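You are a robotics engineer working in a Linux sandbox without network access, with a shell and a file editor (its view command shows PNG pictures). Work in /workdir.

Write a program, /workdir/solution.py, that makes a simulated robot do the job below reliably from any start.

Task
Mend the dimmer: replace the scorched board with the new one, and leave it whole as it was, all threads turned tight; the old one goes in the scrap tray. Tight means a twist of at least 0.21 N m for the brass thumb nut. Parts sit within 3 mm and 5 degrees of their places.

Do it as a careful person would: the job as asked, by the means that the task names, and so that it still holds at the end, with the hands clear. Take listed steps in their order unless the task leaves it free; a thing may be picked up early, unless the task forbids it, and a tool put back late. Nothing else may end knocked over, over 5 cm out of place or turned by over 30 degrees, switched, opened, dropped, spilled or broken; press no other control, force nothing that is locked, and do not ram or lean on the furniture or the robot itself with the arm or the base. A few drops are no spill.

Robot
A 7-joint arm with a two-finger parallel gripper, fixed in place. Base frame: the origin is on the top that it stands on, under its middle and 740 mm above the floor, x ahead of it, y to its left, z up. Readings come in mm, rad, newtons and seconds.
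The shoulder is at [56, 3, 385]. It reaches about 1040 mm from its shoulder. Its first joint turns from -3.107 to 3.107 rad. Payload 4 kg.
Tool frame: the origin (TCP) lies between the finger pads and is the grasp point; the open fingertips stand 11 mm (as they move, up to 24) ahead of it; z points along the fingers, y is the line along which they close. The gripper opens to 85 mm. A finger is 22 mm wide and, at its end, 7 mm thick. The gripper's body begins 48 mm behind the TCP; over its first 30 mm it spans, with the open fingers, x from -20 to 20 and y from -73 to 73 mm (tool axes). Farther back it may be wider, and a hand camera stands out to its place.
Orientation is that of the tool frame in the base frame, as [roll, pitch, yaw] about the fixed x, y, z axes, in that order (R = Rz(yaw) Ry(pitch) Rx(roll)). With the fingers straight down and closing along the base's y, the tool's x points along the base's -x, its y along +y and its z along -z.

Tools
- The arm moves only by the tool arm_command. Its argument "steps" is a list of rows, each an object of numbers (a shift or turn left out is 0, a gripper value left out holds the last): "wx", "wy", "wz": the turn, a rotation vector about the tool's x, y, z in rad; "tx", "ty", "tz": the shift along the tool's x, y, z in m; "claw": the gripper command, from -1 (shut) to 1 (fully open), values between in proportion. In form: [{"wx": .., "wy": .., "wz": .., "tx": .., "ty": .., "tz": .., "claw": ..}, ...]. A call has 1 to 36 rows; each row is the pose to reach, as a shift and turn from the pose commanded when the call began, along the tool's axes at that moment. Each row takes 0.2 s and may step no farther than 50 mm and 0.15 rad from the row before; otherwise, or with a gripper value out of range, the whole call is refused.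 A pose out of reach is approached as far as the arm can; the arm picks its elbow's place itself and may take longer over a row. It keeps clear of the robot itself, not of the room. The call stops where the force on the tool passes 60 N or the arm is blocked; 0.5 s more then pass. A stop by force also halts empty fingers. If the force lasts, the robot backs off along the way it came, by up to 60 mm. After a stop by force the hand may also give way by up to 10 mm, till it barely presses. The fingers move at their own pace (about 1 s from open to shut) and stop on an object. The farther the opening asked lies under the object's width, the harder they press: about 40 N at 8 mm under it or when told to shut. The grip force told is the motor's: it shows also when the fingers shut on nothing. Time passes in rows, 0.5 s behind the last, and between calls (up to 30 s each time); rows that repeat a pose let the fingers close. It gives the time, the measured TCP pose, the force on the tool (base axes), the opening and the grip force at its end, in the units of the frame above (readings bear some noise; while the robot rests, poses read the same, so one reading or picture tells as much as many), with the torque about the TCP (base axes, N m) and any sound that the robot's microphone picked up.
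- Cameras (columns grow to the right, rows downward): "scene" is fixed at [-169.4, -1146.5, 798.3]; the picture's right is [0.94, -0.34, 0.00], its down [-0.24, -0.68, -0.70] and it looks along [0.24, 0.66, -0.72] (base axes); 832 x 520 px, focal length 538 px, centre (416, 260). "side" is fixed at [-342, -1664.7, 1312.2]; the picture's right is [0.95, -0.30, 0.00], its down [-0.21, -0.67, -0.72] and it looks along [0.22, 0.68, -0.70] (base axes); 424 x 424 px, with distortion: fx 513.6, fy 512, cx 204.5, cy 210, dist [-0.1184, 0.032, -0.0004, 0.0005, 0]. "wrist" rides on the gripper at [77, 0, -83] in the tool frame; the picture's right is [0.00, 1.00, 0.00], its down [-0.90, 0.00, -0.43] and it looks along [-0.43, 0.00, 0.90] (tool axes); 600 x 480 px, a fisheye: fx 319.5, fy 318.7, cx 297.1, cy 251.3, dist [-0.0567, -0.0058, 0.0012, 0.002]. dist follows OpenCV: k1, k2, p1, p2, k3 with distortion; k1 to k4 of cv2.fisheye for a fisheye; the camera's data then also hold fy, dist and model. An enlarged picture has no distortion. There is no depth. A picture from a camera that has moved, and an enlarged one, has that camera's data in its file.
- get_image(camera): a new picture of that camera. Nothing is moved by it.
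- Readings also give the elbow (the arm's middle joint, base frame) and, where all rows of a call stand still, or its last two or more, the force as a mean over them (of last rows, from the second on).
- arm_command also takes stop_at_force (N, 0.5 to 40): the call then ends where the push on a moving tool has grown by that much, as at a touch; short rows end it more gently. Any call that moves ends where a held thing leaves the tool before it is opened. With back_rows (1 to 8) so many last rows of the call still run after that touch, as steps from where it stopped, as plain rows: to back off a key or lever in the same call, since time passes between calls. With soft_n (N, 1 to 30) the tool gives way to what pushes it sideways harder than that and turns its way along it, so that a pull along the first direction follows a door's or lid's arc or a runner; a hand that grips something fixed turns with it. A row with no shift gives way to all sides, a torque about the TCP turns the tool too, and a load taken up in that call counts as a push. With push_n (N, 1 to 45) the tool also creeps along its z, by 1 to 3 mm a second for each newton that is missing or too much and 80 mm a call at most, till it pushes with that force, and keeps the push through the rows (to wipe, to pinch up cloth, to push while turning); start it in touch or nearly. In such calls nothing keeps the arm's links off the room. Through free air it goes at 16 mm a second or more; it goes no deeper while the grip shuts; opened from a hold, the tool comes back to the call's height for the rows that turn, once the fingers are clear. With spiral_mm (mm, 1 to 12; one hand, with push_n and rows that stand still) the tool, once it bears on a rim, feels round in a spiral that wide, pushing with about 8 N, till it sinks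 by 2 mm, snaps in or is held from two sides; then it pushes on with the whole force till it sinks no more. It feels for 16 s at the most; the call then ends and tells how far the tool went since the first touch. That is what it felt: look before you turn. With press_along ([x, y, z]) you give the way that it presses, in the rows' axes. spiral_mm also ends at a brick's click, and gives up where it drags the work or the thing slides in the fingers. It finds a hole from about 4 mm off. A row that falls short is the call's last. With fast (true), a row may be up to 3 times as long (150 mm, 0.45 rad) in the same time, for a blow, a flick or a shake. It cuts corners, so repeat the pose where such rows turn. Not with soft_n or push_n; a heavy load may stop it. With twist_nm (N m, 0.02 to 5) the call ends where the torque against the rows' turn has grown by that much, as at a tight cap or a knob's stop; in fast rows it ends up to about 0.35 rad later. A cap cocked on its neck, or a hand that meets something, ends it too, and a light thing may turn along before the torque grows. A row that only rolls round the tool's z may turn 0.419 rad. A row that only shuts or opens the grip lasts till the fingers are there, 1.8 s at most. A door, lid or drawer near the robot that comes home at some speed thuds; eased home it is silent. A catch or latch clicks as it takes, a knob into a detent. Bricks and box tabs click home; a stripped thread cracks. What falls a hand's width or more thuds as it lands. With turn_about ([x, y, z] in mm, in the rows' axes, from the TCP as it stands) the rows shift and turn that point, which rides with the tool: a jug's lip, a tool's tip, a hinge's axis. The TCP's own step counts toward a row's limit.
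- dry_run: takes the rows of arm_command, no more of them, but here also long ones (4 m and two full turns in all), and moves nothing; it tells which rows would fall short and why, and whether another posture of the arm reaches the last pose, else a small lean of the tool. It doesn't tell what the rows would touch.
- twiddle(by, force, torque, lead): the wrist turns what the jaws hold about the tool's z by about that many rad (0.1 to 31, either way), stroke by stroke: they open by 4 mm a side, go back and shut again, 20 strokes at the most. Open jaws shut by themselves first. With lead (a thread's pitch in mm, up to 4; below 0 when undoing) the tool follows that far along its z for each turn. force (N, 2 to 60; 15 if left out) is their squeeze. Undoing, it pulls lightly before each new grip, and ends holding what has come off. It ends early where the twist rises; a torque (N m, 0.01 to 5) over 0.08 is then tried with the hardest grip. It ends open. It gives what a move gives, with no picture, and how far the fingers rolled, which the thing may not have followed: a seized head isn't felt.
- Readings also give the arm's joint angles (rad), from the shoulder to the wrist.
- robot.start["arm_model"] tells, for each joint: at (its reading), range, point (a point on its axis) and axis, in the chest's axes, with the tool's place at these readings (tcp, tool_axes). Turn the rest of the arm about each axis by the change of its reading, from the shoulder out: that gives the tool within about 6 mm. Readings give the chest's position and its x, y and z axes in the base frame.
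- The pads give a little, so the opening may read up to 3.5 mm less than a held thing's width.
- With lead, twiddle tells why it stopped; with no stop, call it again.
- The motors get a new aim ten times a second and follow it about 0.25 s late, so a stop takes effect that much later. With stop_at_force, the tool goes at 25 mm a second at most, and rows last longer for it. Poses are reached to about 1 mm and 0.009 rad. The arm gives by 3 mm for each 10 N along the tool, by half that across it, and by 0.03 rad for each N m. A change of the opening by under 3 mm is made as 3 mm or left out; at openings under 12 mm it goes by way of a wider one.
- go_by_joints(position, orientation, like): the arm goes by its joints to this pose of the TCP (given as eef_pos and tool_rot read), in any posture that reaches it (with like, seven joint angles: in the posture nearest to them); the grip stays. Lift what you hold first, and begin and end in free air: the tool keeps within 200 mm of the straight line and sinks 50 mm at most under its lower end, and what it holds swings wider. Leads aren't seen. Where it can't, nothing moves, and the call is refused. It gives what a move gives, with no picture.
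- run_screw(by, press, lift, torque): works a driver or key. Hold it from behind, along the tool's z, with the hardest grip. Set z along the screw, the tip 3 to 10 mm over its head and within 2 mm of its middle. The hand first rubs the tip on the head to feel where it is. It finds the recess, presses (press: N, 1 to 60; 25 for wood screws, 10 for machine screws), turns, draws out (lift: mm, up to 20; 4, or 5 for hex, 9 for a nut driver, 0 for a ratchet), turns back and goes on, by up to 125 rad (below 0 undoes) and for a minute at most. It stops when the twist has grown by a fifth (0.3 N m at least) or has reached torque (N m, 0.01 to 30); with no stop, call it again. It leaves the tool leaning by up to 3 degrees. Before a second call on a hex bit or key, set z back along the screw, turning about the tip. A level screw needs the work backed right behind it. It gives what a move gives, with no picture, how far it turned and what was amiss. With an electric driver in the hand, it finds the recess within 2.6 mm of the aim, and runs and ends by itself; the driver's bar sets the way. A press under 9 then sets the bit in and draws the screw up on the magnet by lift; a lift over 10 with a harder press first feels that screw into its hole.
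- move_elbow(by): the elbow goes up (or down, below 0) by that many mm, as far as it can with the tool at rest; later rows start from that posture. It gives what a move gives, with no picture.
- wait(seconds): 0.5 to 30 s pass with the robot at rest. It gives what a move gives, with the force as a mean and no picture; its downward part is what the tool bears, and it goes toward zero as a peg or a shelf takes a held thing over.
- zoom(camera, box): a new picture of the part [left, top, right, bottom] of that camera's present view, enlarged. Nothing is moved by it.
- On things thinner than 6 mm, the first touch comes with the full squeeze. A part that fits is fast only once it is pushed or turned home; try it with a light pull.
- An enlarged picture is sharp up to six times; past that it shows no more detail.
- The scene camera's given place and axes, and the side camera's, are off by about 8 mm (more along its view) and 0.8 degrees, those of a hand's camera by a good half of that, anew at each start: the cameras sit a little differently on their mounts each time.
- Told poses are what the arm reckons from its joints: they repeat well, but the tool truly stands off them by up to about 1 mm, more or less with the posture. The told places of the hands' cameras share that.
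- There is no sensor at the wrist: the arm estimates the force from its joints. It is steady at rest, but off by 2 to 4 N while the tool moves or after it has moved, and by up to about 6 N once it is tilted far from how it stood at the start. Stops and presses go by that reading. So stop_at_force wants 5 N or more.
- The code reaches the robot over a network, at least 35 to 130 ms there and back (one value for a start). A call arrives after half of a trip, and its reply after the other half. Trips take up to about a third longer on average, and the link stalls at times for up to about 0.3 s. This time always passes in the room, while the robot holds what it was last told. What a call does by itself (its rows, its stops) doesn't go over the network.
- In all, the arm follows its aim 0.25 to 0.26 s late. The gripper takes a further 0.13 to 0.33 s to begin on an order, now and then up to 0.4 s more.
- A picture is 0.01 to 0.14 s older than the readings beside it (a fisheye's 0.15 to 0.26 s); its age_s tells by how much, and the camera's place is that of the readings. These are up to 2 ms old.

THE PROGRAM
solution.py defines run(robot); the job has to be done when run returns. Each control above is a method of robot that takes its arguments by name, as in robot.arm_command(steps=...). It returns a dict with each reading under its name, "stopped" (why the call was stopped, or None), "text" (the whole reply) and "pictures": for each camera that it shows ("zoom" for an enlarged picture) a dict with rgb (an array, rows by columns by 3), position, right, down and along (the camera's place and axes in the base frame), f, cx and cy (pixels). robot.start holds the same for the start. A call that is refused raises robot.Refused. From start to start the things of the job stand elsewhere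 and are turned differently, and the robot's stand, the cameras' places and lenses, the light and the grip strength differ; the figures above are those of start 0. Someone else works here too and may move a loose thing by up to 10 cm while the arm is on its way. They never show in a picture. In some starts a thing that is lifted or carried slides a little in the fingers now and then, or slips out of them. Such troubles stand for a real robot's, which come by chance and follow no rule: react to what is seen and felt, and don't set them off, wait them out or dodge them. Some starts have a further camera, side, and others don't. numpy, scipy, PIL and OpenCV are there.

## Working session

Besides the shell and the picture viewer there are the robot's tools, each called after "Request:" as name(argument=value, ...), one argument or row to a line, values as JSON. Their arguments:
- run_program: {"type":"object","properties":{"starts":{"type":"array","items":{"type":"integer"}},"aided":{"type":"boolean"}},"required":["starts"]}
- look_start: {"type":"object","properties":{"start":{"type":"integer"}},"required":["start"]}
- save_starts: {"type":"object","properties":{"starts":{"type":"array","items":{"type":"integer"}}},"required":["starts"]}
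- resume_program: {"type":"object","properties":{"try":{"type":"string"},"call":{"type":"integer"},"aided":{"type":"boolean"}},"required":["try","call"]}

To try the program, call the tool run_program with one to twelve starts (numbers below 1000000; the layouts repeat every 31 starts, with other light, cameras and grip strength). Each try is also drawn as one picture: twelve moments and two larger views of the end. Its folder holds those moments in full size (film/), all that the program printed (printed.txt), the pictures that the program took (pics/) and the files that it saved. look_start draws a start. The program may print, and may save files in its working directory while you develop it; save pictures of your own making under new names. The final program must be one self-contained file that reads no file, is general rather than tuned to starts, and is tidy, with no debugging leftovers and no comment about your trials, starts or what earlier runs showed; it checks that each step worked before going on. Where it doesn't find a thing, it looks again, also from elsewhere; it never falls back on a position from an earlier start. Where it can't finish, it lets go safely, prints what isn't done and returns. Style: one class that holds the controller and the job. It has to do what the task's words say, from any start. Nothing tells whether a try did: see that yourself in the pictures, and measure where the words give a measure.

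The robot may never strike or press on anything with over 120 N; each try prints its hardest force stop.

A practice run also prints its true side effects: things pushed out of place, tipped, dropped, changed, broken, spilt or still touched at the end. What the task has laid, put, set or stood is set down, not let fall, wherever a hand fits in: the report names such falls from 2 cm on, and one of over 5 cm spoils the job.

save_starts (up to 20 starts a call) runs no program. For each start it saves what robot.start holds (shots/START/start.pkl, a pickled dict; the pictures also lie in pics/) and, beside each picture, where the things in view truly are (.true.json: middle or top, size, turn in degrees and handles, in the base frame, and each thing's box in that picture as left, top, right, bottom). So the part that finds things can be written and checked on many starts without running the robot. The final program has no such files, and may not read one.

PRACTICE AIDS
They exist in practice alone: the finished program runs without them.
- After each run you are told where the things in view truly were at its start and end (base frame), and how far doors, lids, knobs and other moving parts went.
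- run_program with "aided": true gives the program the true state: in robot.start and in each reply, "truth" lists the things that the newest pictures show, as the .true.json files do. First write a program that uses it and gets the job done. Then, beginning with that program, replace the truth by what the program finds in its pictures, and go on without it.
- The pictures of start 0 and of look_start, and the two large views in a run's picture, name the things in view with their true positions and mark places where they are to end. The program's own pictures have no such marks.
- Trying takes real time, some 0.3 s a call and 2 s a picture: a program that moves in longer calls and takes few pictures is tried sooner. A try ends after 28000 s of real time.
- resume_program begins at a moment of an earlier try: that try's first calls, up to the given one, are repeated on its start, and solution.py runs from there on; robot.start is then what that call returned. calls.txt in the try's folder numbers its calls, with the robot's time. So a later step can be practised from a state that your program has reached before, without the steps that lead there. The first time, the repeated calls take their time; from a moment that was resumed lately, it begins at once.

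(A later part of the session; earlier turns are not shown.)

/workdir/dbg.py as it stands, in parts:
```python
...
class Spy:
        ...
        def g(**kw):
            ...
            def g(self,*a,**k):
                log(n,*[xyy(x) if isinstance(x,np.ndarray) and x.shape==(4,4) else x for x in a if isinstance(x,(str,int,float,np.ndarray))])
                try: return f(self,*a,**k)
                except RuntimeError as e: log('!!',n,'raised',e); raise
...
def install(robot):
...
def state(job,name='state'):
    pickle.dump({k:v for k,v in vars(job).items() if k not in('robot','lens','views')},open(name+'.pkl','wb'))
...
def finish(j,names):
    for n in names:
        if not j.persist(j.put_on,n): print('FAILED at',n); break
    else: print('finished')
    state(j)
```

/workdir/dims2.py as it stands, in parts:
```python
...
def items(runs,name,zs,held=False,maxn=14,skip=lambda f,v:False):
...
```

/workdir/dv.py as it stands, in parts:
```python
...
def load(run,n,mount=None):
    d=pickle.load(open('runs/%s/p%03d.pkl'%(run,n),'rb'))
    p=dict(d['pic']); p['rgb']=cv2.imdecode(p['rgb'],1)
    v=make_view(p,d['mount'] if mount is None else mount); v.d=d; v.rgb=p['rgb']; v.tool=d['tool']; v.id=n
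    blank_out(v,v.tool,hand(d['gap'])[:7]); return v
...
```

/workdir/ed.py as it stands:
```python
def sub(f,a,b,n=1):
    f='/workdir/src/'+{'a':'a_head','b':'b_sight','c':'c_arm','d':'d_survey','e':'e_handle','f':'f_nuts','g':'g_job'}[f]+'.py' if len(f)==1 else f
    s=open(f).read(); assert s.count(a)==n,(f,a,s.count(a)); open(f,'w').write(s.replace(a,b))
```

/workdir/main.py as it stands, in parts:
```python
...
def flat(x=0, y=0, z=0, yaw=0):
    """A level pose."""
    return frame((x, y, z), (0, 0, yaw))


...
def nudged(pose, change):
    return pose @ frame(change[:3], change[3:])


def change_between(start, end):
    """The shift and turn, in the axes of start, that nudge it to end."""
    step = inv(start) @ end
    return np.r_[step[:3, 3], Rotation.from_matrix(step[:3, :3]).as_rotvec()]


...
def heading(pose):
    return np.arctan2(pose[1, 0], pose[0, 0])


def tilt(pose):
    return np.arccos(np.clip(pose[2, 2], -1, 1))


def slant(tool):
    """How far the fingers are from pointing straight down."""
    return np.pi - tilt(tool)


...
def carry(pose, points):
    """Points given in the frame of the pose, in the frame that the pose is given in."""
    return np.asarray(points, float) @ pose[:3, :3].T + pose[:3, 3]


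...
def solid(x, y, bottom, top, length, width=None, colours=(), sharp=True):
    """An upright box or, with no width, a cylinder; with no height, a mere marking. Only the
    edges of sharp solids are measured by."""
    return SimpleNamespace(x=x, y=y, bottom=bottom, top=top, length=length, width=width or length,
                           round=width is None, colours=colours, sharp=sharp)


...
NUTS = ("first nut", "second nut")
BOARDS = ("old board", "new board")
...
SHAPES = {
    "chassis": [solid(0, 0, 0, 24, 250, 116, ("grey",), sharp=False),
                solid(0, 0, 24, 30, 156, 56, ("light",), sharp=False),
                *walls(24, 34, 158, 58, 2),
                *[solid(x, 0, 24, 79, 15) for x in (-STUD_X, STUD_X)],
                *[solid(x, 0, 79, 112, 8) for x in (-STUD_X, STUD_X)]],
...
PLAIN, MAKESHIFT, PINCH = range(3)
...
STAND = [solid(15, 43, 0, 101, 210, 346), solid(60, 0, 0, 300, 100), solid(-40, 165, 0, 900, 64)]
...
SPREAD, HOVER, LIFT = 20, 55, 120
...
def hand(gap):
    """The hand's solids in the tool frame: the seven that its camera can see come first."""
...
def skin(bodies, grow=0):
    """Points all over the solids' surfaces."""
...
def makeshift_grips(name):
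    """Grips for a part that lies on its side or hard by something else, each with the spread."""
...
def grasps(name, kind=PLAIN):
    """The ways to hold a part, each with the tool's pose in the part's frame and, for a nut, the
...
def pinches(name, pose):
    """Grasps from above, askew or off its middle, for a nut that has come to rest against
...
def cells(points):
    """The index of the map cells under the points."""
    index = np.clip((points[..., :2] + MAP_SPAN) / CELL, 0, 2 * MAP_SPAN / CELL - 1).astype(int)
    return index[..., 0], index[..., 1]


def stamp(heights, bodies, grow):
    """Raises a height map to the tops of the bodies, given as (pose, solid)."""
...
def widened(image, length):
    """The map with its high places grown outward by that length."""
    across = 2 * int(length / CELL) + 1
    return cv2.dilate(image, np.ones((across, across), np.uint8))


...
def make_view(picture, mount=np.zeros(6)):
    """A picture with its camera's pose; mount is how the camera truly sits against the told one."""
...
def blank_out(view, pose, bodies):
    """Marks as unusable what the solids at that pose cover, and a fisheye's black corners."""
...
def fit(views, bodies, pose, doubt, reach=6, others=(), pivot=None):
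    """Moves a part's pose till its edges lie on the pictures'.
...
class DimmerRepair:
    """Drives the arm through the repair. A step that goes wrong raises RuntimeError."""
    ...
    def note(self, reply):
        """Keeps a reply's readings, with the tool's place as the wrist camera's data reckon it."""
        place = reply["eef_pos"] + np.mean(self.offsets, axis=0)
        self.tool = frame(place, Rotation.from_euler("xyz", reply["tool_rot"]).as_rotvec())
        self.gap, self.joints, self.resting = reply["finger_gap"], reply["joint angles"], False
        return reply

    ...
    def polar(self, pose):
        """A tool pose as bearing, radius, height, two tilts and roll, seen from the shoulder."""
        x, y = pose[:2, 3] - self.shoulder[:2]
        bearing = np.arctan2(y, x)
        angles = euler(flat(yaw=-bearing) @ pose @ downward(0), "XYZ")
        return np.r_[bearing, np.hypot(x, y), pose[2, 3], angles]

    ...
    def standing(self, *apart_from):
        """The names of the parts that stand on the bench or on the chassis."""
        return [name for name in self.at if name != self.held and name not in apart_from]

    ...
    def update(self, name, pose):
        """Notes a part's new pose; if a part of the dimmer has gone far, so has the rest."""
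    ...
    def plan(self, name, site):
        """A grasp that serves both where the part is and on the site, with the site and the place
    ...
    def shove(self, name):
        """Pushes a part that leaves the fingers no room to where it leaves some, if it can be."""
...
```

```bash
cd /workdir && ls runs/060_start204 runs/060_start204/film && ls runs/060_start204/pics | wc -l && cut -c1-170 runs/060_start204/calls.txt | sed -n '1,5p;590,680p'; cat dbg.py | head -80; cat t_hem.py | head -80
```

```text
runs/060_start204:
calls.txt
film
film.png
pics
printed.txt
solution.py

runs/060_start204/film:
00_0s.png
01_33s.png
02_75s.png
03_124s.png
04_183s.png
05_261s.png
06_432s.png
07_704s.png
08_1028s.png
09_1201s.png
10_1428s.png
11_1624s.png
334
1 0.1 s get_image
2 5.1 s arm_command
3 7.2 s arm_command
4 8.3 s wait
5 8.4 s get_image
590 1484.2 s zoom
591 1488.7 s arm_command
592 1489.8 s wait
593 1489.9 s zoom
594 1491.1 s arm_command
595 1493.3 s arm_command
596 1497.8 s arm_command
597 1498.9 s wait
598 1499.0 s zoom
599 1499.7 s get_image
600 1500.0 s zoom
601 1504.5 s arm_command
602 1505.6 s wait
603 1505.6 s zoom
604 1506.0 s get_image
605 1509.9 s arm_command
606 1511.0 s wait
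607 1511.1 s zoom
608 1511.4 s get_image
609 1511.8 s zoom
610 1516.5 s arm_command
611 1521.2 s arm_command
612 1522.3 s arm_command
613 1523.4 s wait
614 1523.5 s zoom
615 1524.2 s get_image
616 1524.6 s zoom
617 1529.8 s arm_command
618 1531.2 s arm_command
619 1532.2 s wait
620 1532.3 s zoom
621 1532.6 s get_image
622 1533.0 s zoom
623 1537.4 s arm_command
624 1542.1 s arm_command
625 1543.2 s arm_command
626 1544.3 s wait
627 1544.4 s zoom
628 1550.1 s arm_command
629 1551.4 s arm_command
630 1552.5 s wait
631 1552.6 s zoom
632 1552.9 s get_image
633 1553.3 s zoom
634 1557.4 s arm_command
635 1562.1 s arm_command
636 1563.5 s arm_command
637 1564.6 s wait
638 1564.7 s zoom
639 1565.3 s get_image
640 1565.6 s zoom
641 1571.1 s arm_command
642 1572.4 s arm_command
643 1573.5 s wait
644 1573.6 s zoom
645 1573.9 s get_image
646 1574.3 s zoom
647 1578.7 s arm_command
648 1583.5 s arm_command
649 1584.9 s arm_command
650 1586.0 s wait
651 1586.0 s zoom
652 1591.7 s arm_command
653 1593.0 s arm_command
654 1594.1 s wait
655 1594.2 s zoom
656 1594.5 s get_image
657 1594.9 s zoom
658 1598.6 s arm_command
659 1603.5 s arm_command
660 1604.8 s arm_command
661 1605.9 s wait
662 1605.9 s zoom
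663 1606.6 s get_image
664 1606.9 s zoom
665 1612.1 s arm_command
666 1613.5 s arm_command
667 1614.5 s wait
668 1614.6 s zoom
669 1615.0 s get_image
670 1615.4 s zoom
671 1621.8 s arm_command
672 1624.0 s arm_command
"""development wrapper: logs every call and saves pictures with their context"""
import time,pickle,traceback,sys,os,builtins
import numpy as np, cv2
import main as M
np.set_printoptions(suppress=True,linewidth=220,precision=2)
T0=time.time(); LOG=None; JOB=None; N=[0]; TRUTH={}
def log(*a): print('[%4.0f]'%(time.time()-T0),*a,file=LOG,flush=True)
def xyy(T): return np.r_[T[:3,3],np.degrees(M.heading(T))]
def tilt(T): return np.degrees(np.arccos(min(1,abs(T[2,2]))))
class Spy:
    def __init__(s,r): s.r=r; s.start=r.start; s.Refused=r.Refused; s.n=0; s.truth=r.start.get('truth'); s.t=0
    def __getattr__(s,k):
        f=getattr(s.r,k)
        def g(**kw):
            s.n+=1
            try: r=f(**kw)
            except s.Refused as e: log('REFUSED',k,e); raise
            if r.get('truth'): s.truth=r['truth']
            s.t=r.get('time',s.t)
            if k in('get_image','zoom'): s.pic=list(r['pictures'].values())[0]; s.pic_truth=r.get('truth')
            elif k=='dry_run': log('  #%d dry'%s.n,r['text'][:200].replace('\n',' | '))
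            elif k!='wait':
                ex=[x[:150] for x in r['text'].split('\n') if not x.startswith(("joints allow",'time','eef_pos','tool_rot','force:','torque:','finger_gap','grip_force','joint angles','elbow','chest','mean force'))]
                log('  #%d %s'%(s.n,k[:7]),len(kw.get('steps',[])),{a:b for a,b in kw.items() if a!='steps'} or '','t',r['time'],r['eef_pos'],'F',r['force'],'gap',r['finger_gap'],r['grip_force'],'q',np.array(r['joint angles']),ex or '')
            return r
        return g
def traced(cls,names):
    for n in names:
        if not hasattr(cls,n): continue
        def mk(n,f):
            def g(self,*a,**k):
                log(n,*[xyy(x) if isinstance(x,np.ndarray) and x.shape==(4,4) else x for x in a if isinstance(x,(str,int,float,np.ndarray))])
                try: return f(self,*a,**k)
                except RuntimeError as e: log('!!',n,'raised',e); raise
            return g
        setattr(cls,n,mk(n,getattr(cls,n)))
def install(robot):
    global LOG,JOB
    LOG=open('log.txt','w'); spy=Spy(robot); C=M.DimmerRepair
    traced(C,'survey calibrate reserve locate pick set_down unscrew tighten take_stance put_on take_off back_off rearrange shove verify_fallen'.split())
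    pic=C.picture
    def picture(self,points=None):
        v=pic(self,points); N[0]+=1; v.id=N[0]
        p=dict(spy.pic); p['rgb']=cv2.imencode('.jpg',p['rgb'],[cv2.IMWRITE_JPEG_QUALITY,97,cv2.IMWRITE_JPEG_SAMPLING_FACTOR,cv2.IMWRITE_JPEG_SAMPLING_FACTOR_444])[1]
        pickle.dump(dict(pic=p,tool=v.tool,gap=self.gap,mount=self.mount,at=dict(self.at),held=self.held,hold=self.hold,mounted=set(self.mounted),truth=spy.pic_truth,call=spy.n,more={k:v for k,v in vars(self).items() if k in('grasp','opening','aim','spots','bias','fallen')}),open('p%03d.pkl'%v.id,'wb'))
        return v
    C.picture=picture
    fit,search=M.fit,M.search
    def fit2(views,bodies,pose,doubt,reach=6,others=(),pivot=None):
        view=views[-1]; t=time.time(); r=fit(views,bodies,pose,doubt,reach,others,pivot)
        name=next((k for k,b in M.SHAPES.items() if b is bodies),'?'); name={'first nut':'nut','old board':'board'}.get(name,name)
        c=M.change_between(pose,r.pose)
        log(' fit p%03d'%view.id,name,'HELD' if pivot is not None else '','q %.2f n %d'%(r.quality,len(getattr(r,'edges',[]))),xyy(r.pose),'change',np.r_[c[:3],np.degrees(c[3:])])
        with open('fits.pkl','ab') as f: pickle.dump(dict(id=view.id,name=name,pose=r.pose,prior=pose,doubt=doubt,reach=reach,others=list(others),pivot=pivot,q=r.quality,bodies=bodies),f)
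        return r
    def search2(views,bodies,near,span,*a,**k):
        t=time.time(); p,s=search(views,bodies,near,span,*a,**k); log(' search',[getattr(v,'id',0) for v in views],len(bodies),span,'score %.2f'%s,xyy(p),'was',xyy(near),'%.1fs'%(time.time()-t)); return p,s
    M.fit,M.search=fit2,search2
    pl=C.plan
    def plan2(self,name,site):
        r=pl(self,name,site)
        if r[0].kind: log('planned',name,'kind',r[0].kind,'cost %.1f tilt %.0f -> %.0f'%(r[0].cost,np.degrees(M.tilt(self.at[name])),np.degrees(M.tilt(r[2]))))
        return r
    C.plan=plan2
    low=C.lower
    def low2(self,goal,entry):
        n=self.held; r=low(self,goal,entry); log('lowered',n,entry,r,'gap %.1f'%((self.tool@self.hold)[2,3]-goal[2,3]),xyy(goal)); return r
    C.lower=low2
    send=C.send
    def send2(self,changes,**o):
        aim=M.nudged(self.aim,changes[-1]); r=send(self,changes,**o); c=M.change_between(aim,self.tool)
        print('          miss',np.r_[aim[:3,:3]@c[:3],1000*aim[:3,:3]@c[3:]].round(1),file=LOG); return r
    C.send=send2
    return spy
def state(job,name='state'):
    pickle.dump({k:v for k,v in vars(job).items() if k not in('robot','lens','views')},open(name+'.pkl','wb'))
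def revive(robot,run,n):
    """the job as it stood at picture n of that run (resume at the call printed by callof)"""
    spy=install(robot); j=M.DimmerRepair.__new__(M.DimmerRepair)
    vars(j).update(pickle.load(open('/workdir/runs/%s/state.pkl'%run,'rb')))
"""offline: parts lying flush against something; can they be planned, directly or after a shove?"""
import sys,glob,pickle,time,collections,numpy as np, main as M
N=int(sys.argv[1]); names=sys.argv[2].split(',')
rng=np.random.default_rng(5); runs=sorted(glob.glob('runs/05[2]_*/state.pkl')+glob.glob('runs/04[235]_*/state.pkl')); res=[]
while len(res)<N:
    f=runs[rng.integers(len(runs))]; S=pickle.load(open(f,'rb')); P=sorted(glob.glob(f.replace('state.pkl','p*.pkl')))
    d=pickle.load(open(P[rng.integers(22,len(P))],'rb'))
    if not d['held'] or not any(n in d['held'] for n in names): continue
    j=M.DimmerRepair.__new__(M.DimmerRepair); vars(j).update(S); j.at=dict(d['at']); j.mounted=set(d['mounted']); name=d['held']; j.held=None
    roll=[0,0,90,-90][rng.integers(4)]; j.fallen={name} if roll else set()
    bodies=j.bodies(j.standing(name))+[(M.flat(),b) for b in M.STAND]
    H=M.stamp(-M.widened(-j.ground,12),bodies,-0.6)
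    way=j.at['chassis']@M.flat(rng.uniform(-90,90),0,0,rng.integers(2)*np.pi+rng.normal()*0.05)@M.flat(0,-150)
    body=M.skin(M.SHAPES[name]); hit=False
    for s in range(0,300):
        T=way@M.flat(0,s)@M.lying(name,roll); pts=M.carry(T,body)
        if not j.bench[M.cells(T[:3,3])]: break
        if (H[M.cells(pts)]>pts[:,2]+1).any(): hit=s>0; break
    if not hit: continue
    j.at[name]=way@M.flat(0,s-1)@M.lying(name,roll)
    def send(changes,**o): j.aim=j.tool=M.nudged(j.aim,changes[-1])
    j.send=send; j.travel=lambda g: setattr(j,'aim',g)
    t=time.time(); r='NONE'
    for k in range(3):
        try: g,_,goal=j.plan(name,'bench'); r='shoves %d'%k; break
        except RuntimeError:
            was=j.at[name]; j.shove(name)
            if was is j.at[name]: break
    res.append((name[-5:],roll!=0,r,time.time()-t))
    if r=='NONE': print(f,name,roll,M.carry(M.inv(j.at['chassis']),j.at[name][:3,3]).round(),j.polar(j.at[name])[:2].round(1))
for k,v in sorted(collections.Counter(r[:3] for r in res).items()): print(k,v)
print('time',np.percentile([r[3] for r in res],[50,90,100]).round(1))
```

```bash
cd /workdir && cut -c1-170 runs/060_start204/calls.txt | sed -n '535,602p' | awk '{printf "%s %s %s | ", $1,$2,$4}'; echo; ls runs/060_start204/pics | tail -125 | grep png | tr '\n' ' '; cat mont.py | head -30; sed -n 80,120p dbg.py
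```

```text
535 1359.8 arm_command | 536 1360.9 wait | 537 1361.0 zoom | 538 1362.1 arm_command | 539 1363.9 arm_command | 540 1364.7 arm_command | 541 1366.0 arm_command | 542 1367.2 wait | 543 1367.3 get_image | 544 1372.5 arm_command | 545 1374.3 arm_command | 546 1375.3 wait | 547 1375.4 zoom | 548 1375.5 get_image | 549 1376.1 get_image | 550 1376.5 zoom | 551 1376.6 get_image | 552 1381.8 arm_command | 553 1382.9 wait | 554 1383.0 get_image | 555 1388.1 arm_command | 556 1388.9 arm_command | 557 1389.7 arm_command | 558 1390.4 arm_command | 559 1391.2 arm_command | 560 1392.8 arm_command | 561 1410.0 arm_command | 562 1411.3 arm_command | 563 1428.5 arm_command | 564 1429.8 arm_command | 565 1446.8 arm_command | 566 1447.9 wait | 567 1447.9 get_image | 568 1449.9 arm_command | 569 1454.8 arm_command | 570 1457.8 arm_command | 571 1458.9 wait | 572 1458.9 get_image | 573 1462.1 arm_command | 574 1462.8 arm_command | 575 1463.6 arm_command | 576 1464.4 arm_command | 577 1465.4 arm_command | 578 1467.2 arm_command | 579 1468.4 arm_command | 580 1470.1 arm_command | 581 1471.2 wait | 582 1471.2 zoom | 583 1476.1 arm_command | 584 1477.2 wait | 585 1477.2 zoom | 586 1477.8 get_image | 587 1478.2 zoom | 588 1483.0 arm_command | 589 1484.1 wait | 590 1484.2 zoom | 591 1488.7 arm_command | 592 1489.8 wait | 593 1489.9 zoom | 594 1491.1 arm_command | 595 1493.3 arm_command | 596 1497.8 arm_command | 597 1498.9 wait | 598 1499.0 zoom | 599 1499.7 get_image | 600 1500.0 zoom | 601 1504.5 arm_command | 602 1505.6 wait | 
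527_zoom.png 530_zoom.png 539_zoom.png 542_zoom.png 546_zoom.png 550_zoom.png 561_wrist.png 568_wrist.png 571_wrist.png 574_wrist.png 578_wrist.png 581_wrist.png 584_wrist.png 589_zoom.png 595_wrist.png 599_zoom.png 600_wrist.png 601_wrist.png 602_zoom.png 603_wrist.png 606_wrist.png 620_wrist.png 625_wrist.png 635_zoom.png 638_zoom.png 639_wrist.png 640_zoom.png 643_zoom.png 646_zoom.png 651_zoom.png 652_wrist.png 653_zoom.png 657_zoom.png 658_wrist.png 661_zoom.png 662_wrist.png 663_zoom.png 668_zoom.png 669_wrist.png 670_zoom.png 674_zoom.png 675_wrist.png 676_zoom.png 681_zoom.png 685_zoom.png 686_wrist.png 687_zoom.png 692_zoom.png 693_wrist.png 694_zoom.png 698_zoom.png 699_wrist.png 700_zoom.png 706_zoom.png 710_zoom.png 711_wrist.png 712_zoom.png 717_zoom.png 718_wrist.png 719_zoom.png 723_zoom.png 724_wrist.png 725_zoom.png import sys,pickle,cv2,numpy as np
def load(f):
    if f.endswith('.png'): return cv2.imread(f)
    return np.ascontiguousarray(pickle.load(open(f,'rb'))['pic']['rgb'][:,:,::-1])
def mont(ims,cols,out,w=600):
    h=max(int(i.shape[0]*w/i.shape[1]) for i in ims)
    T=[]
    for i in ims:
        j=cv2.resize(i,(w,int(i.shape[0]*w/i.shape[1])),interpolation=cv2.INTER_AREA); t=np.zeros((h,w,3),np.uint8); t[:j.shape[0]]=j; T.append(t)
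    while len(T)%cols: T.append(np.zeros((h,w,3),np.uint8))
    cv2.imwrite(out,np.vstack([np.hstack(T[k:k+cols]) for k in range(0,len(T),cols)]))
if __name__=='__main__':
    d=sys.argv[1]; cols=int(sys.argv[2]); w=int(sys.argv[3])
    mont([load(d+'/'+n+('' if n.endswith('.png') else '.pkl')) for n in sys.argv[4:]],cols,'/workdir/v/a.png',w)
    vars(j).update(pickle.load(open('/workdir/runs/%s/state.pkl'%run,'rb')))
    d=pickle.load(open('/workdir/runs/%s/p%03d.pkl'%(run,n),'rb'))
    for k in ('mount','at','held','hold','mounted'): setattr(j,k,d[k])
    j.robot=spy; j.lens=M.make_view(robot.get_image(camera='wrist')['pictures']['wrist'])
    j.note(robot.wait(seconds=0.5)); j.aim=j.tool; j.opening=0 if j.held else round(j.gap)
    if j.held: j.grasp=min(M.grasps(j.held),key=lambda g:np.abs((g.pose@j.hold-np.eye(4))*[100,100,100,1]).sum())
    vars(j).update(d.get('more',{})); j.aim=j.tool
    if not hasattr(j,'fallen') or 'fallen' not in d.get('more',{}): j.fallen=set()
    if j.held and not hasattr(j.grasp,'kind'): j.grasp=min(M.grasps(j.held),key=lambda g:np.abs((g.pose@j.hold-np.eye(4))*[100,100,100,1]).sum())
    return j
def finish(j,names):
    for n in names:
        if not j.persist(j.put_on,n): print('FAILED at',n); break
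    else: print('finished')
    state(j)
```

```bash
cd /workdir && python mont.py runs/060_start204/pics 4 400 620_wrist.png 625_wrist.png 635_zoom.png 638_zoom.png 639_wrist.png 643_zoom.png 646_zoom.png 652_wrist.png 651_zoom.png 653_zoom.png 658_wrist.png 724_wrist.png
```

```text
(no output)
```

View /workdir/v/a.png

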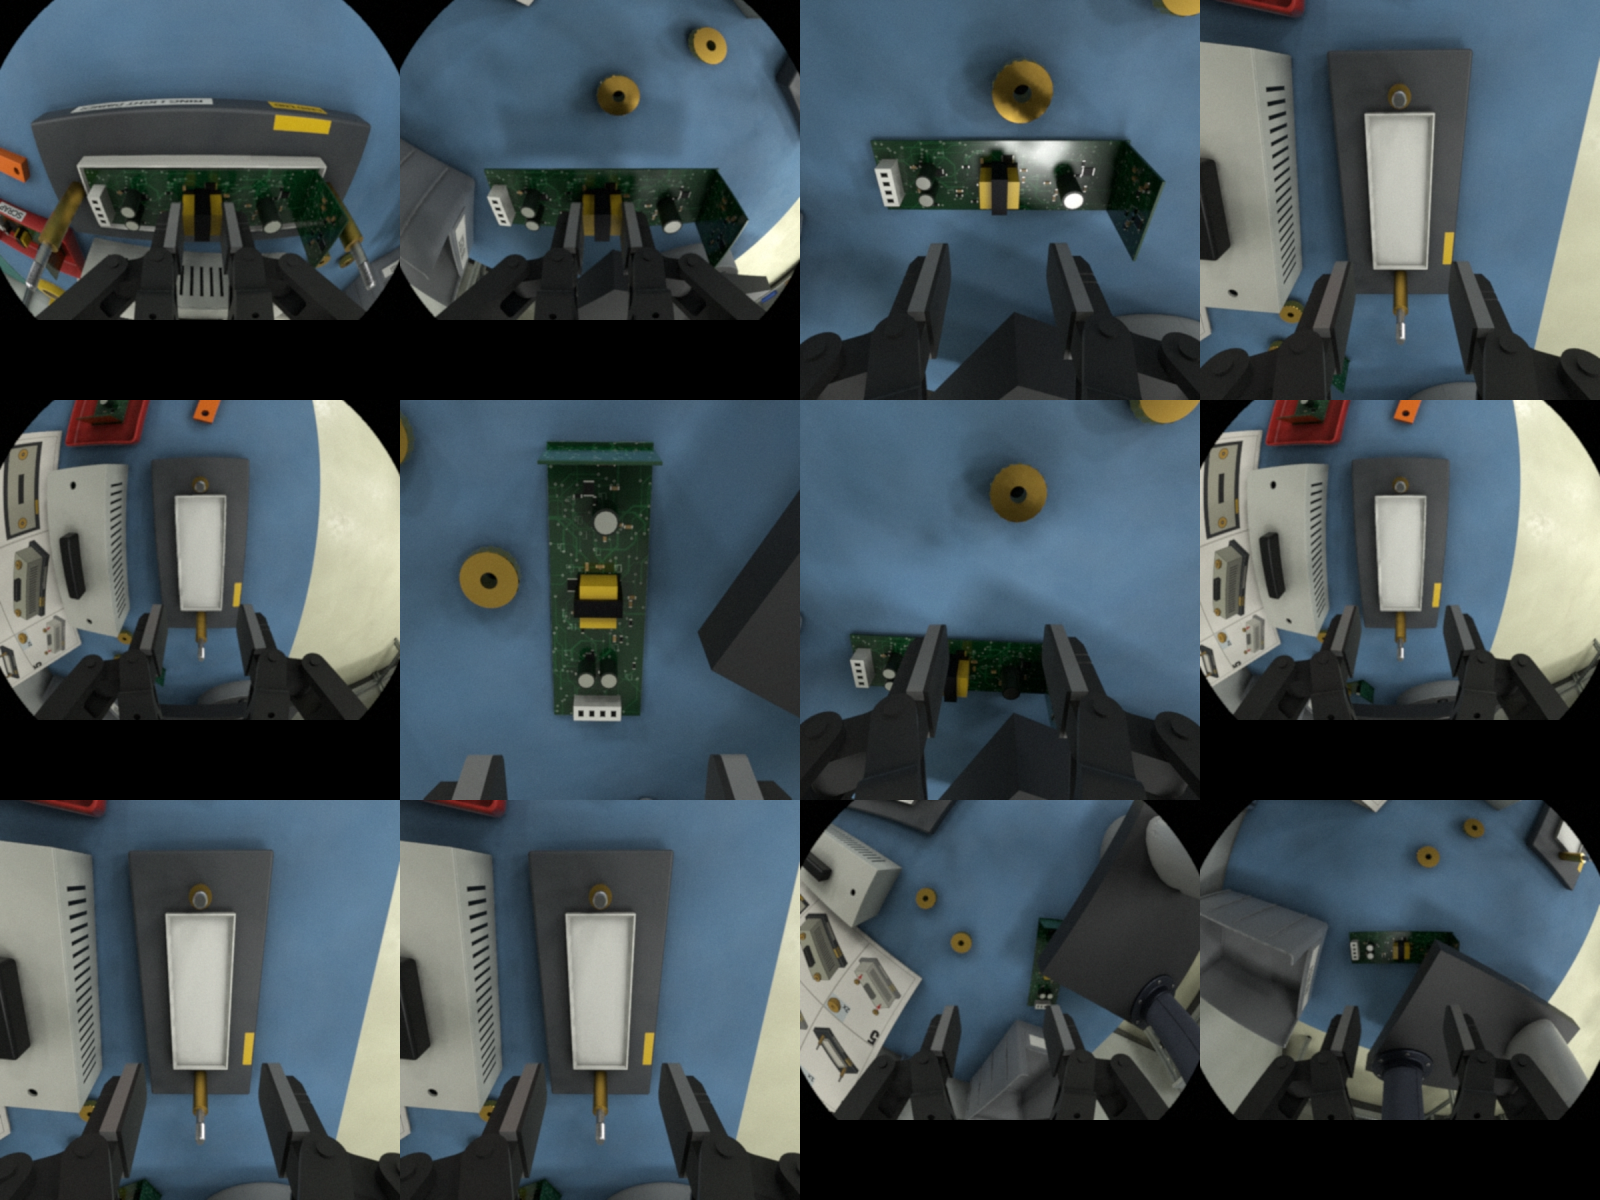

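```bash
cd /workdir && cp main.py final060.py && cat devsol.py && cp devsol.py solution.py && cat > t_mov.py <<'E'
"""offline: a loose part moved by up to 10 cm; can it still be planned?"""
import sys,glob,pickle,time,collections,numpy as np, main as M
N=int(sys.argv[1]); name=sys.argv[2]
rng=np.random.default_rng(int(sys.argv[3]) if len(sys.argv)>3 else 5); runs=sorted(glob.glob('runs/05[2679]_*/state.pkl')); res=[]
cache={}
def states(f):
    if f not in cache:
        L=[]
        for p in sorted(glob.glob(f.replace('state.pkl','p*.pkl')))[20:]:
            d=pickle.load(open(p,'rb')); d.pop('pic')
            if not d['held'] and name in d['at'] and name not in d['mounted'] and abs(d['at'][name][2,3])<1 and M.tilt(d['at'][name])<0.01: L.append(d)
        cache[f]=L[-1:]
    return cache[f]
while len(res)<N:
    f=runs[rng.integers(len(runs))]; S=pickle.load(open(f,'rb'))
    if not states(f): continue
    d=states(f)[0]
    j=M.DimmerRepair.__new__(M.DimmerRepair); vars(j).update(S); j.at=dict(d['at']); j.mounted=set(d['mounted']); j.held=None; j.fallen=set()
    a=rng.uniform(0,2*np.pi); r=rng.uniform(50,100)
    T=M.flat(r*np.cos(a),r*np.sin(a))@j.at[name]@M.flat(yaw=rng.uniform(-.35,.35))
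    bodies=j.bodies(j.standing(name))+[(M.flat(),b) for b in M.STAND[1:2]]+[(M.flat(),M.solid(60,0,0,60,190))]
    H=M.stamp(-M.widened(-j.ground,12),bodies,5)
    pts=M.carry(T,M.skin(M.SHAPES[name]))
    if (H[M.cells(pts)]>pts[:,2]+1).any() or not j.bench[M.cells(pts)].all(): continue
    j.at[name]=T
    def send(changes,**o): j.aim=j.tool=M.nudged(j.aim,changes[-1])
    j.send=send; j.travel=lambda g: setattr(j,'aim',g)
    t=time.time(); r='NONE'
    for k in range(3):
        try: g,site,goal=j.plan(name,'chassis' if 'nut' not in name else 'bench'); r='shoves %d kind %d %s w%.0f'%(k,g.kind,site,g.width); break
        except RuntimeError:
            was=j.at[name]; j.shove(name)
            if was is j.at[name]: break
    res.append((r,time.time()-t))
    if r=='NONE': print(f,T[:2,3].round(),round(np.degrees(M.heading(T))),j.polar(T)[:2].round(1),flush=True)
for k,v in sorted(collections.Counter(r[0] for r in res).items()): print(k,v)
print('time',np.percentile([r[1] for r in res],[50,90,100]).round(1))
E
nproc; (OMP_NUM_THREADS=1 python t_mov.py 300 'new board' > mov_board.txt 2>&1 &)
```

```text
import sys; sys.path.insert(0,'/workdir')
import dbg, main as M
def run(robot):
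    spy=dbg.install(robot); j=M.DimmerRepair(spy)
    try: j.run()
    finally: dbg.state(j)
2
```

Request:
run_program(
  starts=[204],
  aided=true,
)

```text
start 204: the program ran to its end; ended at 1092 s after 575 calls; force stops 0; side effects: none; picture: runs/061_start204/film.png
truly, at the start (base frame, mm): dimmer chassis middle [436.0, 77.0, 57.0], turned -3.0 degrees; new board middle [207.0, 166.0, 24.0], turned 131.0 degrees; vented cover middle [436.0, 77.0, 72.0], turned -3.0 degrees; brass thumb nut middle [342.0, 82.0, 103.0], turned -3.0 degrees; brass thumb nut middle [530.0, 72.0, 103.0], turned -3.0 degrees; scrap top [703.0, 174.0, 4.0], turned -14.0 degrees
truly, at the end (base frame, mm): dimmer chassis middle [436.0, 77.0, 57.0], turned -3.0 degrees; new board middle [435.0, 76.0, 54.0], turned -3.0 degrees; vented cover middle [436.0, 77.0, 72.0], turned -3.0 degrees; brass thumb nut middle [342.0, 82.0, 103.0], turned 131.0 degrees; brass thumb nut middle [530.0, 71.0, 103.0], turned 43.0 degrees; scorched board middle [705.0, 173.0, 28.0], turned -14.0 degrees; scrap top [703.0, 174.0, 4.0], turned -14.0 degrees; scrap tray middle [703.0, 174.0, 13.0], turned -14.0 degrees; leaflet middle [463.0, 406.0, 133.0], turned -11.0 degrees
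Trouble: the first nut is not between the fingers.
The dimmer is mended.
```

```bash
cd /workdir; cat mov_board.txt; python mont.py runs/060_start204/pics 4 400 584_wrist.png 589_zoom.png 595_wrist.png 599_zoom.png 600_wrist.png 602_zoom.png 603_wrist.png 606_wrist.png
```

```text
runs/057_start177/state.pkl [ 76. 193.] -101 [  1.5 193.9]
runs/056_start165/state.pkl [ 48. 202.] 107 [  1.6 202. ]
runs/057_start173/state.pkl [131. 153.] 131 [  1.1 168.4]
runs/052_start134/state.pkl [ 70. 235.] 107 [  1.5 234.9]
runs/056_start167/state.pkl [117. 181.] 117 [  1.3 189.8]
runs/057_start173/state.pkl [137. 138.] 121 [  1.1 158.3]
runs/057_start173/state.pkl [147. 122.] 140 [  0.9 150.1]
runs/059_start190/state.pkl [133. 183.] -108 [  1.2 197.5]
runs/052_start137/state.pkl [108. 216.] 10 [  1.4 220.9]
runs/052_start144/state.pkl [142. 130.] -53 [  1.  153.6]
runs/052_start136/state.pkl [122. 146.] 121 [  1.2 159. ]
runs/052_start144/state.pkl [147. 127.] -52 [  1. 154.]
runs/052_start137/state.pkl [131. 165.] -22 [  1.2 179.7]
runs/052_start134/state.pkl [ 66. 204.] 100 [  1.5 204. ]
runs/056_start159/state.pkl [133. 164.] -76 [  1.1 179.9]
runs/056_start168/state.pkl [143. 202.] -16 [  1.2 218.6]
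runs/052_start142/state.pkl [132. 195.] 129 [  1.2 207.6]
runs/056_start165/state.pkl [ 85. 223.] 71 [  1.5 224.6]
runs/057_start173/state.pkl [137. 119.] 138 [  1.  141.5]
NONE 19
shoves 0 kind 0 bench w22 2
shoves 0 kind 0 bench w24 10
shoves 0 kind 0 chassis w22 141
shoves 0 kind 0 chassis w24 127
shoves 0 kind 1 bench w24 1
time [0.1 0.4 2. ]
```

View /workdir/v/a.png

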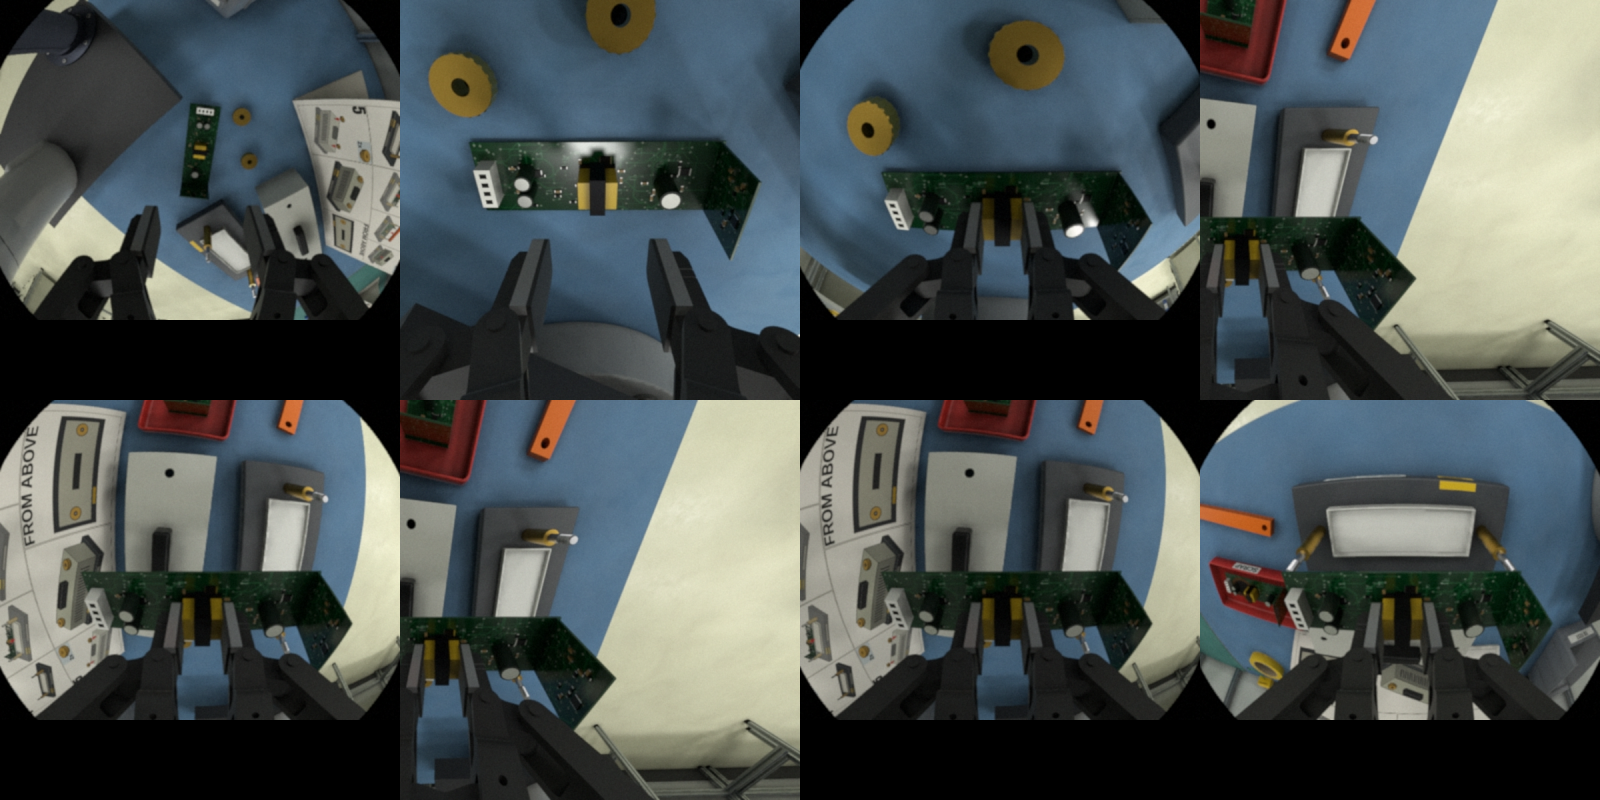

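```bash
cd /workdir && cat runs/060_start204/pics/606_wrist.json | head -c 700; echo; cat > t_204.py <<'E'
import json,pickle,cv2,numpy as np, main as M
np.set_printoptions(suppress=True,precision=2,linewidth=200)
S=pickle.load(open('runs/061_start204/state.pkl','rb')); D='runs/060_start204/pics/'
base=json.load(open(D+'606_wrist.json'))
def view(n):
    p=json.load(open(D+n+'.json')); p['rgb']=cv2.imread(D+n+'.png')[:,:,::-1]
    v=M.make_view(p,S['mount']); v.tool=v.told@M.inv(S['camera']); M.blank_out(v,v.tool,M.hand(22)[:7]); return v
xyy=lambda T: np.r_[T[:3,3],np.degrees(M.heading(T))]
print('chassis',xyy(S['at']['chassis']))
g=[g for g in M.grasps('new board') if g.width<23]
for n in ['595_wrist','600_wrist','606_wrist','620_wrist','625_wrist']:
    v=view(n); best=None
    for gr in g[:14]:
        r=M.fit([v],M.BOARD,v.tool@M.inv(gr.pose),M.IN_HAND,10,(),v.tool@M.flat(z=16))
        if best is None or r.quality>best.quality: best=r
    print(n,'tool',xyy(v.tool),'slant',np.degrees(M.slant(v.tool)).round(1),'board',xyy(best.pose),'tilt',np.degrees(M.tilt(best.pose)).round(1),'q',round(best.quality,2),'rel',M.change_between(S['at']['chassis'],best.pose)*[1,1,1,57,57,57])
    if n in('600_wrist',): hold=M.inv(v.tool)@best.pose
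for n in ['599_zoom','600_wrist','602_zoom','603_wrist','606_wrist']:
    v=view(n); r=M.fit([v],M.SHAPES['chassis'],S['at']['chassis'],M.LEVEL,9,[(v.tool@hold,b) for b in M.BOARD])
    print(n,xyy(r.pose),round(r.quality,2))
E
python t_204.py
```

```text
{"position": [432.7, -11.6, 249.5], "right": [-0.9987, 0.052, -0.0005], "down": [0.0436, 0.8428, 0.5364], "along": [0.0284, 0.5357, -0.844], "f": 319.5, "cx": 297.1, "cy": 251.3, "fy": 318.7, "dist": [-0.0567, -0.0058, 0.0012, 0.002], "model": "fisheye", "age_s": 0.198}
chassis [436.73  76.14   0.    -3.22]
595_wrist tool [210.85 173.14  33.33  43.43] slant 7.1 board [209.39 171.4    0.53 133.09] tilt 0.3 q 0.65 rel [-232.32   82.36    0.52    0.37   -0.16  135.6 ]
600_wrist tool [469.29 184.22 200.45  -3.13] slant 0.4 board [471.1  184.07 167.2   86.36] tilt 8.2 q 0.61 rel [ 28.26 109.68 167.2   -5.95  -6.75  88.92]
606_wrist tool [437.13  74.63 176.83 -92.99] slant 6.9 board [437.37  76.94 143.59  -3.67] tilt 1.1 q 0.67 rel [  0.6    0.83 143.59  -0.85  -0.67  -0.45]
620_wrist tool [437.07  73.77  67.27 -92.5 ] slant 7.8 board [437.11  76.7   30.37  -3.22] tilt 0.9 q 0.62 rel [ 0.35  0.58 30.36 -0.73 -0.53 -0.01]
625_wrist tool [155.1  243.63  93.18  29.75] slant 7.7 board [152.15 242.01  56.16 119.48] tilt 0.4 q 0.61 rel [-293.44  149.64   56.15    0.02   -0.47  122.06]
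599_zoom [436.63  76.05   0.    -2.91] 0.67
600_wrist [436.79  76.22   0.    -2.97] 0.61
602_zoom [436.69  76.04   0.    -2.94] 0.66
603_wrist [436.83  76.2    0.    -2.96] 0.6
606_wrist [437.22  76.31   0.    -3.09] 0.69
```

```bash
cd /workdir && cat ed.py build.sh && grep -n "makeshift_grips\|def pinches\|PINCH\|def slide_out\|RELEASES" src/*.py
```

```text
def sub(f,a,b,n=1):
    f='/workdir/src/'+{'a':'a_head','b':'b_sight','c':'c_arm','d':'d_survey','e':'e_handle','f':'f_nuts','g':'g_job'}[f]+'.py' if len(f)==1 else f
    s=open(f).read(); assert s.count(a)==n,(f,a,s.count(a)); open(f,'w').write(s.replace(a,b))
cd /workdir && cat src/*.py > main.py
src/a_head.py:251:RELEASES = {"cover": (0, 32, 90), "bar": (0, 56, 90), **dict.fromkeys(BOARDS, (0, 50, 90)),
src/a_head.py:255:PLAIN, MAKESHIFT, PINCH = range(3)
src/a_head.py:314:def makeshift_grips(name):
src/a_head.py:333:    grips = [(*grip, SPREAD) for grip in GRIPS[name]] if kind == PLAIN else makeshift_grips(name)
src/a_head.py:345:def pinches(name, pose):
src/a_head.py:352:                            cost=abs(shift) / 3 + 4 * abs(lean), kind=PINCH)
src/e_handle.py:58:        choices = pinches(name, self.at[name]) if kind == PINCH else grasps(name, kind)
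src/e_handle.py:67:            options = [*product([MAKESHIFT], RELEASES[name], (0, 24), ["bench"])]
src/e_handle.py:72:            options += product([PINCH], [np.degrees(tilt(self.at[name]))], (0, 24), ["bench"])
src/e_handle.py:156:    def slide_out(self):
```

```bash
cd /workdir && cp -r src src060 && python - <<'E'
from ed import sub
sub('a','''# How many degrees from upright a fallen''','''# Grips at the ends of a board whose middle cannot be got at: on its terminal block and on its card.
END_GRIPS = [(flat(66.4, 0, 4.5), 26.4), (flat(-72.3, 0, 27, np.pi / 2), 1.6)]

# How many degrees from upright a fallen''')
sub('a','''def makeshift_grips(name):
    """Grips for a part that lies on its side or hard by something else, each with the spread."""
''','''def spare_grips(name, kind):
    """Grips for a part that lies on its side or hard by something else, each with the spread."""
    if kind == PINCH:
        return [(tips @ flat(yaw=yaw), width, 0, SPREAD)
                for tips, width in END_GRIPS for yaw in (0, np.pi)]
''')
sub('a','if kind == PLAIN else makeshift_grips(name)','if kind == PLAIN else spare_grips(name, kind)')
sub('e','''        choices = pinches(name, self.at[name]) if kind == PINCH else grasps(name, kind)
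''','''        askew = kind == PINCH and name in NUTS
        choices = pinches(name, self.at[name]) if askew else grasps(name, kind)
''')
sub('e','''        if name in NUTS:
            options += product([PINCH]''','''        if name in NUTS + BOARDS:
            options += product([PINCH]''')
E
sh build.sh; python -c "
import main as M, numpy as np
for g in M.grasps('new board',M.PINCH): print(g.width,round(g.yaw,1),round(np.degrees(g.cost/4)),end='; ')
"; time OMP_NUM_THREADS=1 python t_mov.py 300 'new board'
```

```text
26.4 0.0 0; 26.4 3.1 0; 1.6 1.6 0; 1.6 -1.6 0; 26.4 0.0 7; 26.4 0.0 7; 26.4 3.1 7; 26.4 3.1 7; 1.6 1.6 7; 1.6 1.6 7; 1.6 -1.6 7; 1.6 -1.6 7; 26.4 0.0 14; 26.4 0.0 14; 26.4 3.1 14; 26.4 3.1 14; 1.6 1.6 14; 1.6 1.6 14; 1.6 -1.6 14; 1.6 -1.6 14; 26.4 0.0 21; 26.4 0.0 21; 26.4 3.1 21; 26.4 3.1 21; 1.6 1.6 21; 1.6 1.6 21; 1.6 -1.6 21; 1.6 -1.6 21; 26.4 0.0 28; 26.4 0.0 28; 26.4 3.1 28; 26.4 3.1 28; 1.6 1.6 28; 1.6 1.6 28; 1.6 -1.6 28; 1.6 -1.6 28; 26.4 0.0 35; 26.4 0.0 35; 26.4 3.1 35; 1.6 1.6 35; 1.6 1.6 35; 1.6 -1.6 35; 1.6 -1.6 35; 26.4 0.0 42; 26.4 0.0 42; 26.4 3.1 42; 1.6 1.6 42; 1.6 1.6 42; 1.6 -1.6 42; 1.6 -1.6 42; 26.4 0.0 49; 1.6 1.6 49; 1.6 -1.6 49; 26.4 0.0 56; 1.6 1.6 56; 1.6 -1.6 56; runs/057_start177/state.pkl [ 76. 193.] -101 [  1.5 193.9]
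runs/056_start165/state.pkl [ 48. 202.] 107 [  1.6 202. ]
runs/056_start159/state.pkl [133. 164.] -76 [  1.1 179.9]
NONE 3
shoves 0 kind 0 bench w22 2
shoves 0 kind 0 bench w24 10
shoves 0 kind 0 chassis w22 141
shoves 0 kind 0 chassis w24 127
shoves 0 kind 1 bench w24 1
shoves 0 kind 2 bench w2 8
shoves 0 kind 2 bench w26 8
time [0.1 0.4 2.2]
real	1m15.807s
user	1m9.459s
sys	0m5.718s
```

```bash
cd /workdir && python - <<'E'
from ed import sub
sub('e','np.arange(-72, 73, 4)','np.arange(-120, 121, 4)')
E
sh build.sh; cat > rs204.py <<'E'
import sys,pickle; sys.path.insert(0,'/workdir')
import numpy as np, dbg, main as M
def job(robot):
    spy=dbg.install(robot); j=M.DimmerRepair.__new__(M.DimmerRepair)
    vars(j).update(pickle.load(open('/workdir/runs/061_start204/state.pkl','rb')))
    r=np.radians; F=M.flat
    j.at.update({'cover':F(458,226,0,r(-10)),'bar':F(710,28,0,r(-20)),'first nut':F(278,225),'second nut':F(206,260),'old board':F(704,173,4,r(-14)),'new board':F(73,235,0,r(116))})
    j.mounted=set(); j.fallen=set(); j.held=None; j.claims={}; j.spots={}
    j.robot=spy; j.lens=M.make_view(robot.get_image(camera='wrist')['pictures']['wrist'])
    j.note(robot.wait(seconds=0.5)); j.aim=j.tool; j.opening=round(j.gap)
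    return j
E
cat > solution.py <<'E'
import sys; sys.path.insert(0,'/workdir')
import rs204, dbg
def run(robot):
    j=rs204.job(robot); dbg.finish(j,['new board'])
E
```

```text
(no output)
```

Request:
resume_program(
  try="060_start204",
  call=672,
)

```text
start 204: the program ran to its end; ended at 1862 s after 108 calls; force stops 0; side effects: none; picture: runs/062_start204/film.png
truly, at the start (base frame, mm): dimmer chassis middle [436.0, 77.0, 57.0], turned -3.0 degrees; new board middle [207.0, 166.0, 24.0], turned 131.0 degrees; vented cover middle [436.0, 77.0, 72.0], turned -3.0 degrees; brass thumb nut middle [342.0, 82.0, 103.0], turned -3.0 degrees; brass thumb nut middle [530.0, 72.0, 103.0], turned -3.0 degrees; scrap top [703.0, 174.0, 4.0], turned -14.0 degrees
truly, at the end (base frame, mm): dimmer chassis middle [436.0, 77.0, 57.0], turned -3.0 degrees; new board middle [73.0, 235.0, 24.0], turned 116.0 degrees; orange retaining bar middle [710.0, 28.0, 6.0], turned -20.0 degrees; vented cover middle [458.0, 226.0, 48.0], turned -10.0 degrees; brass thumb nut middle [278.0, 225.0, 8.0], turned 64.0 degrees; brass thumb nut middle [206.0, 260.0, 8.0], turned -150.0 degrees; scorched board middle [704.0, 173.0, 28.0], turned -14.0 degrees; scrap top [703.0, 174.0, 4.0], turned -14.0 degrees; parts bin middle [-15.0, 456.0, 63.0], turned 3.0 degrees; leaflet middle [463.0, 406.0, 133.0], turned -11.0 degrees
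Trouble: there is no way to move the new board.
Trouble: there is no way to move the new board.
Trouble: there is no way to move the new board.
Trouble: there is no way to move the new board.
Trouble: there is no way to move the new board.
Trouble: there is no way to move the new board.
Trouble: there is no way to move the new board.
Trouble: there is no way to move the new board.
FAILED at new board
```

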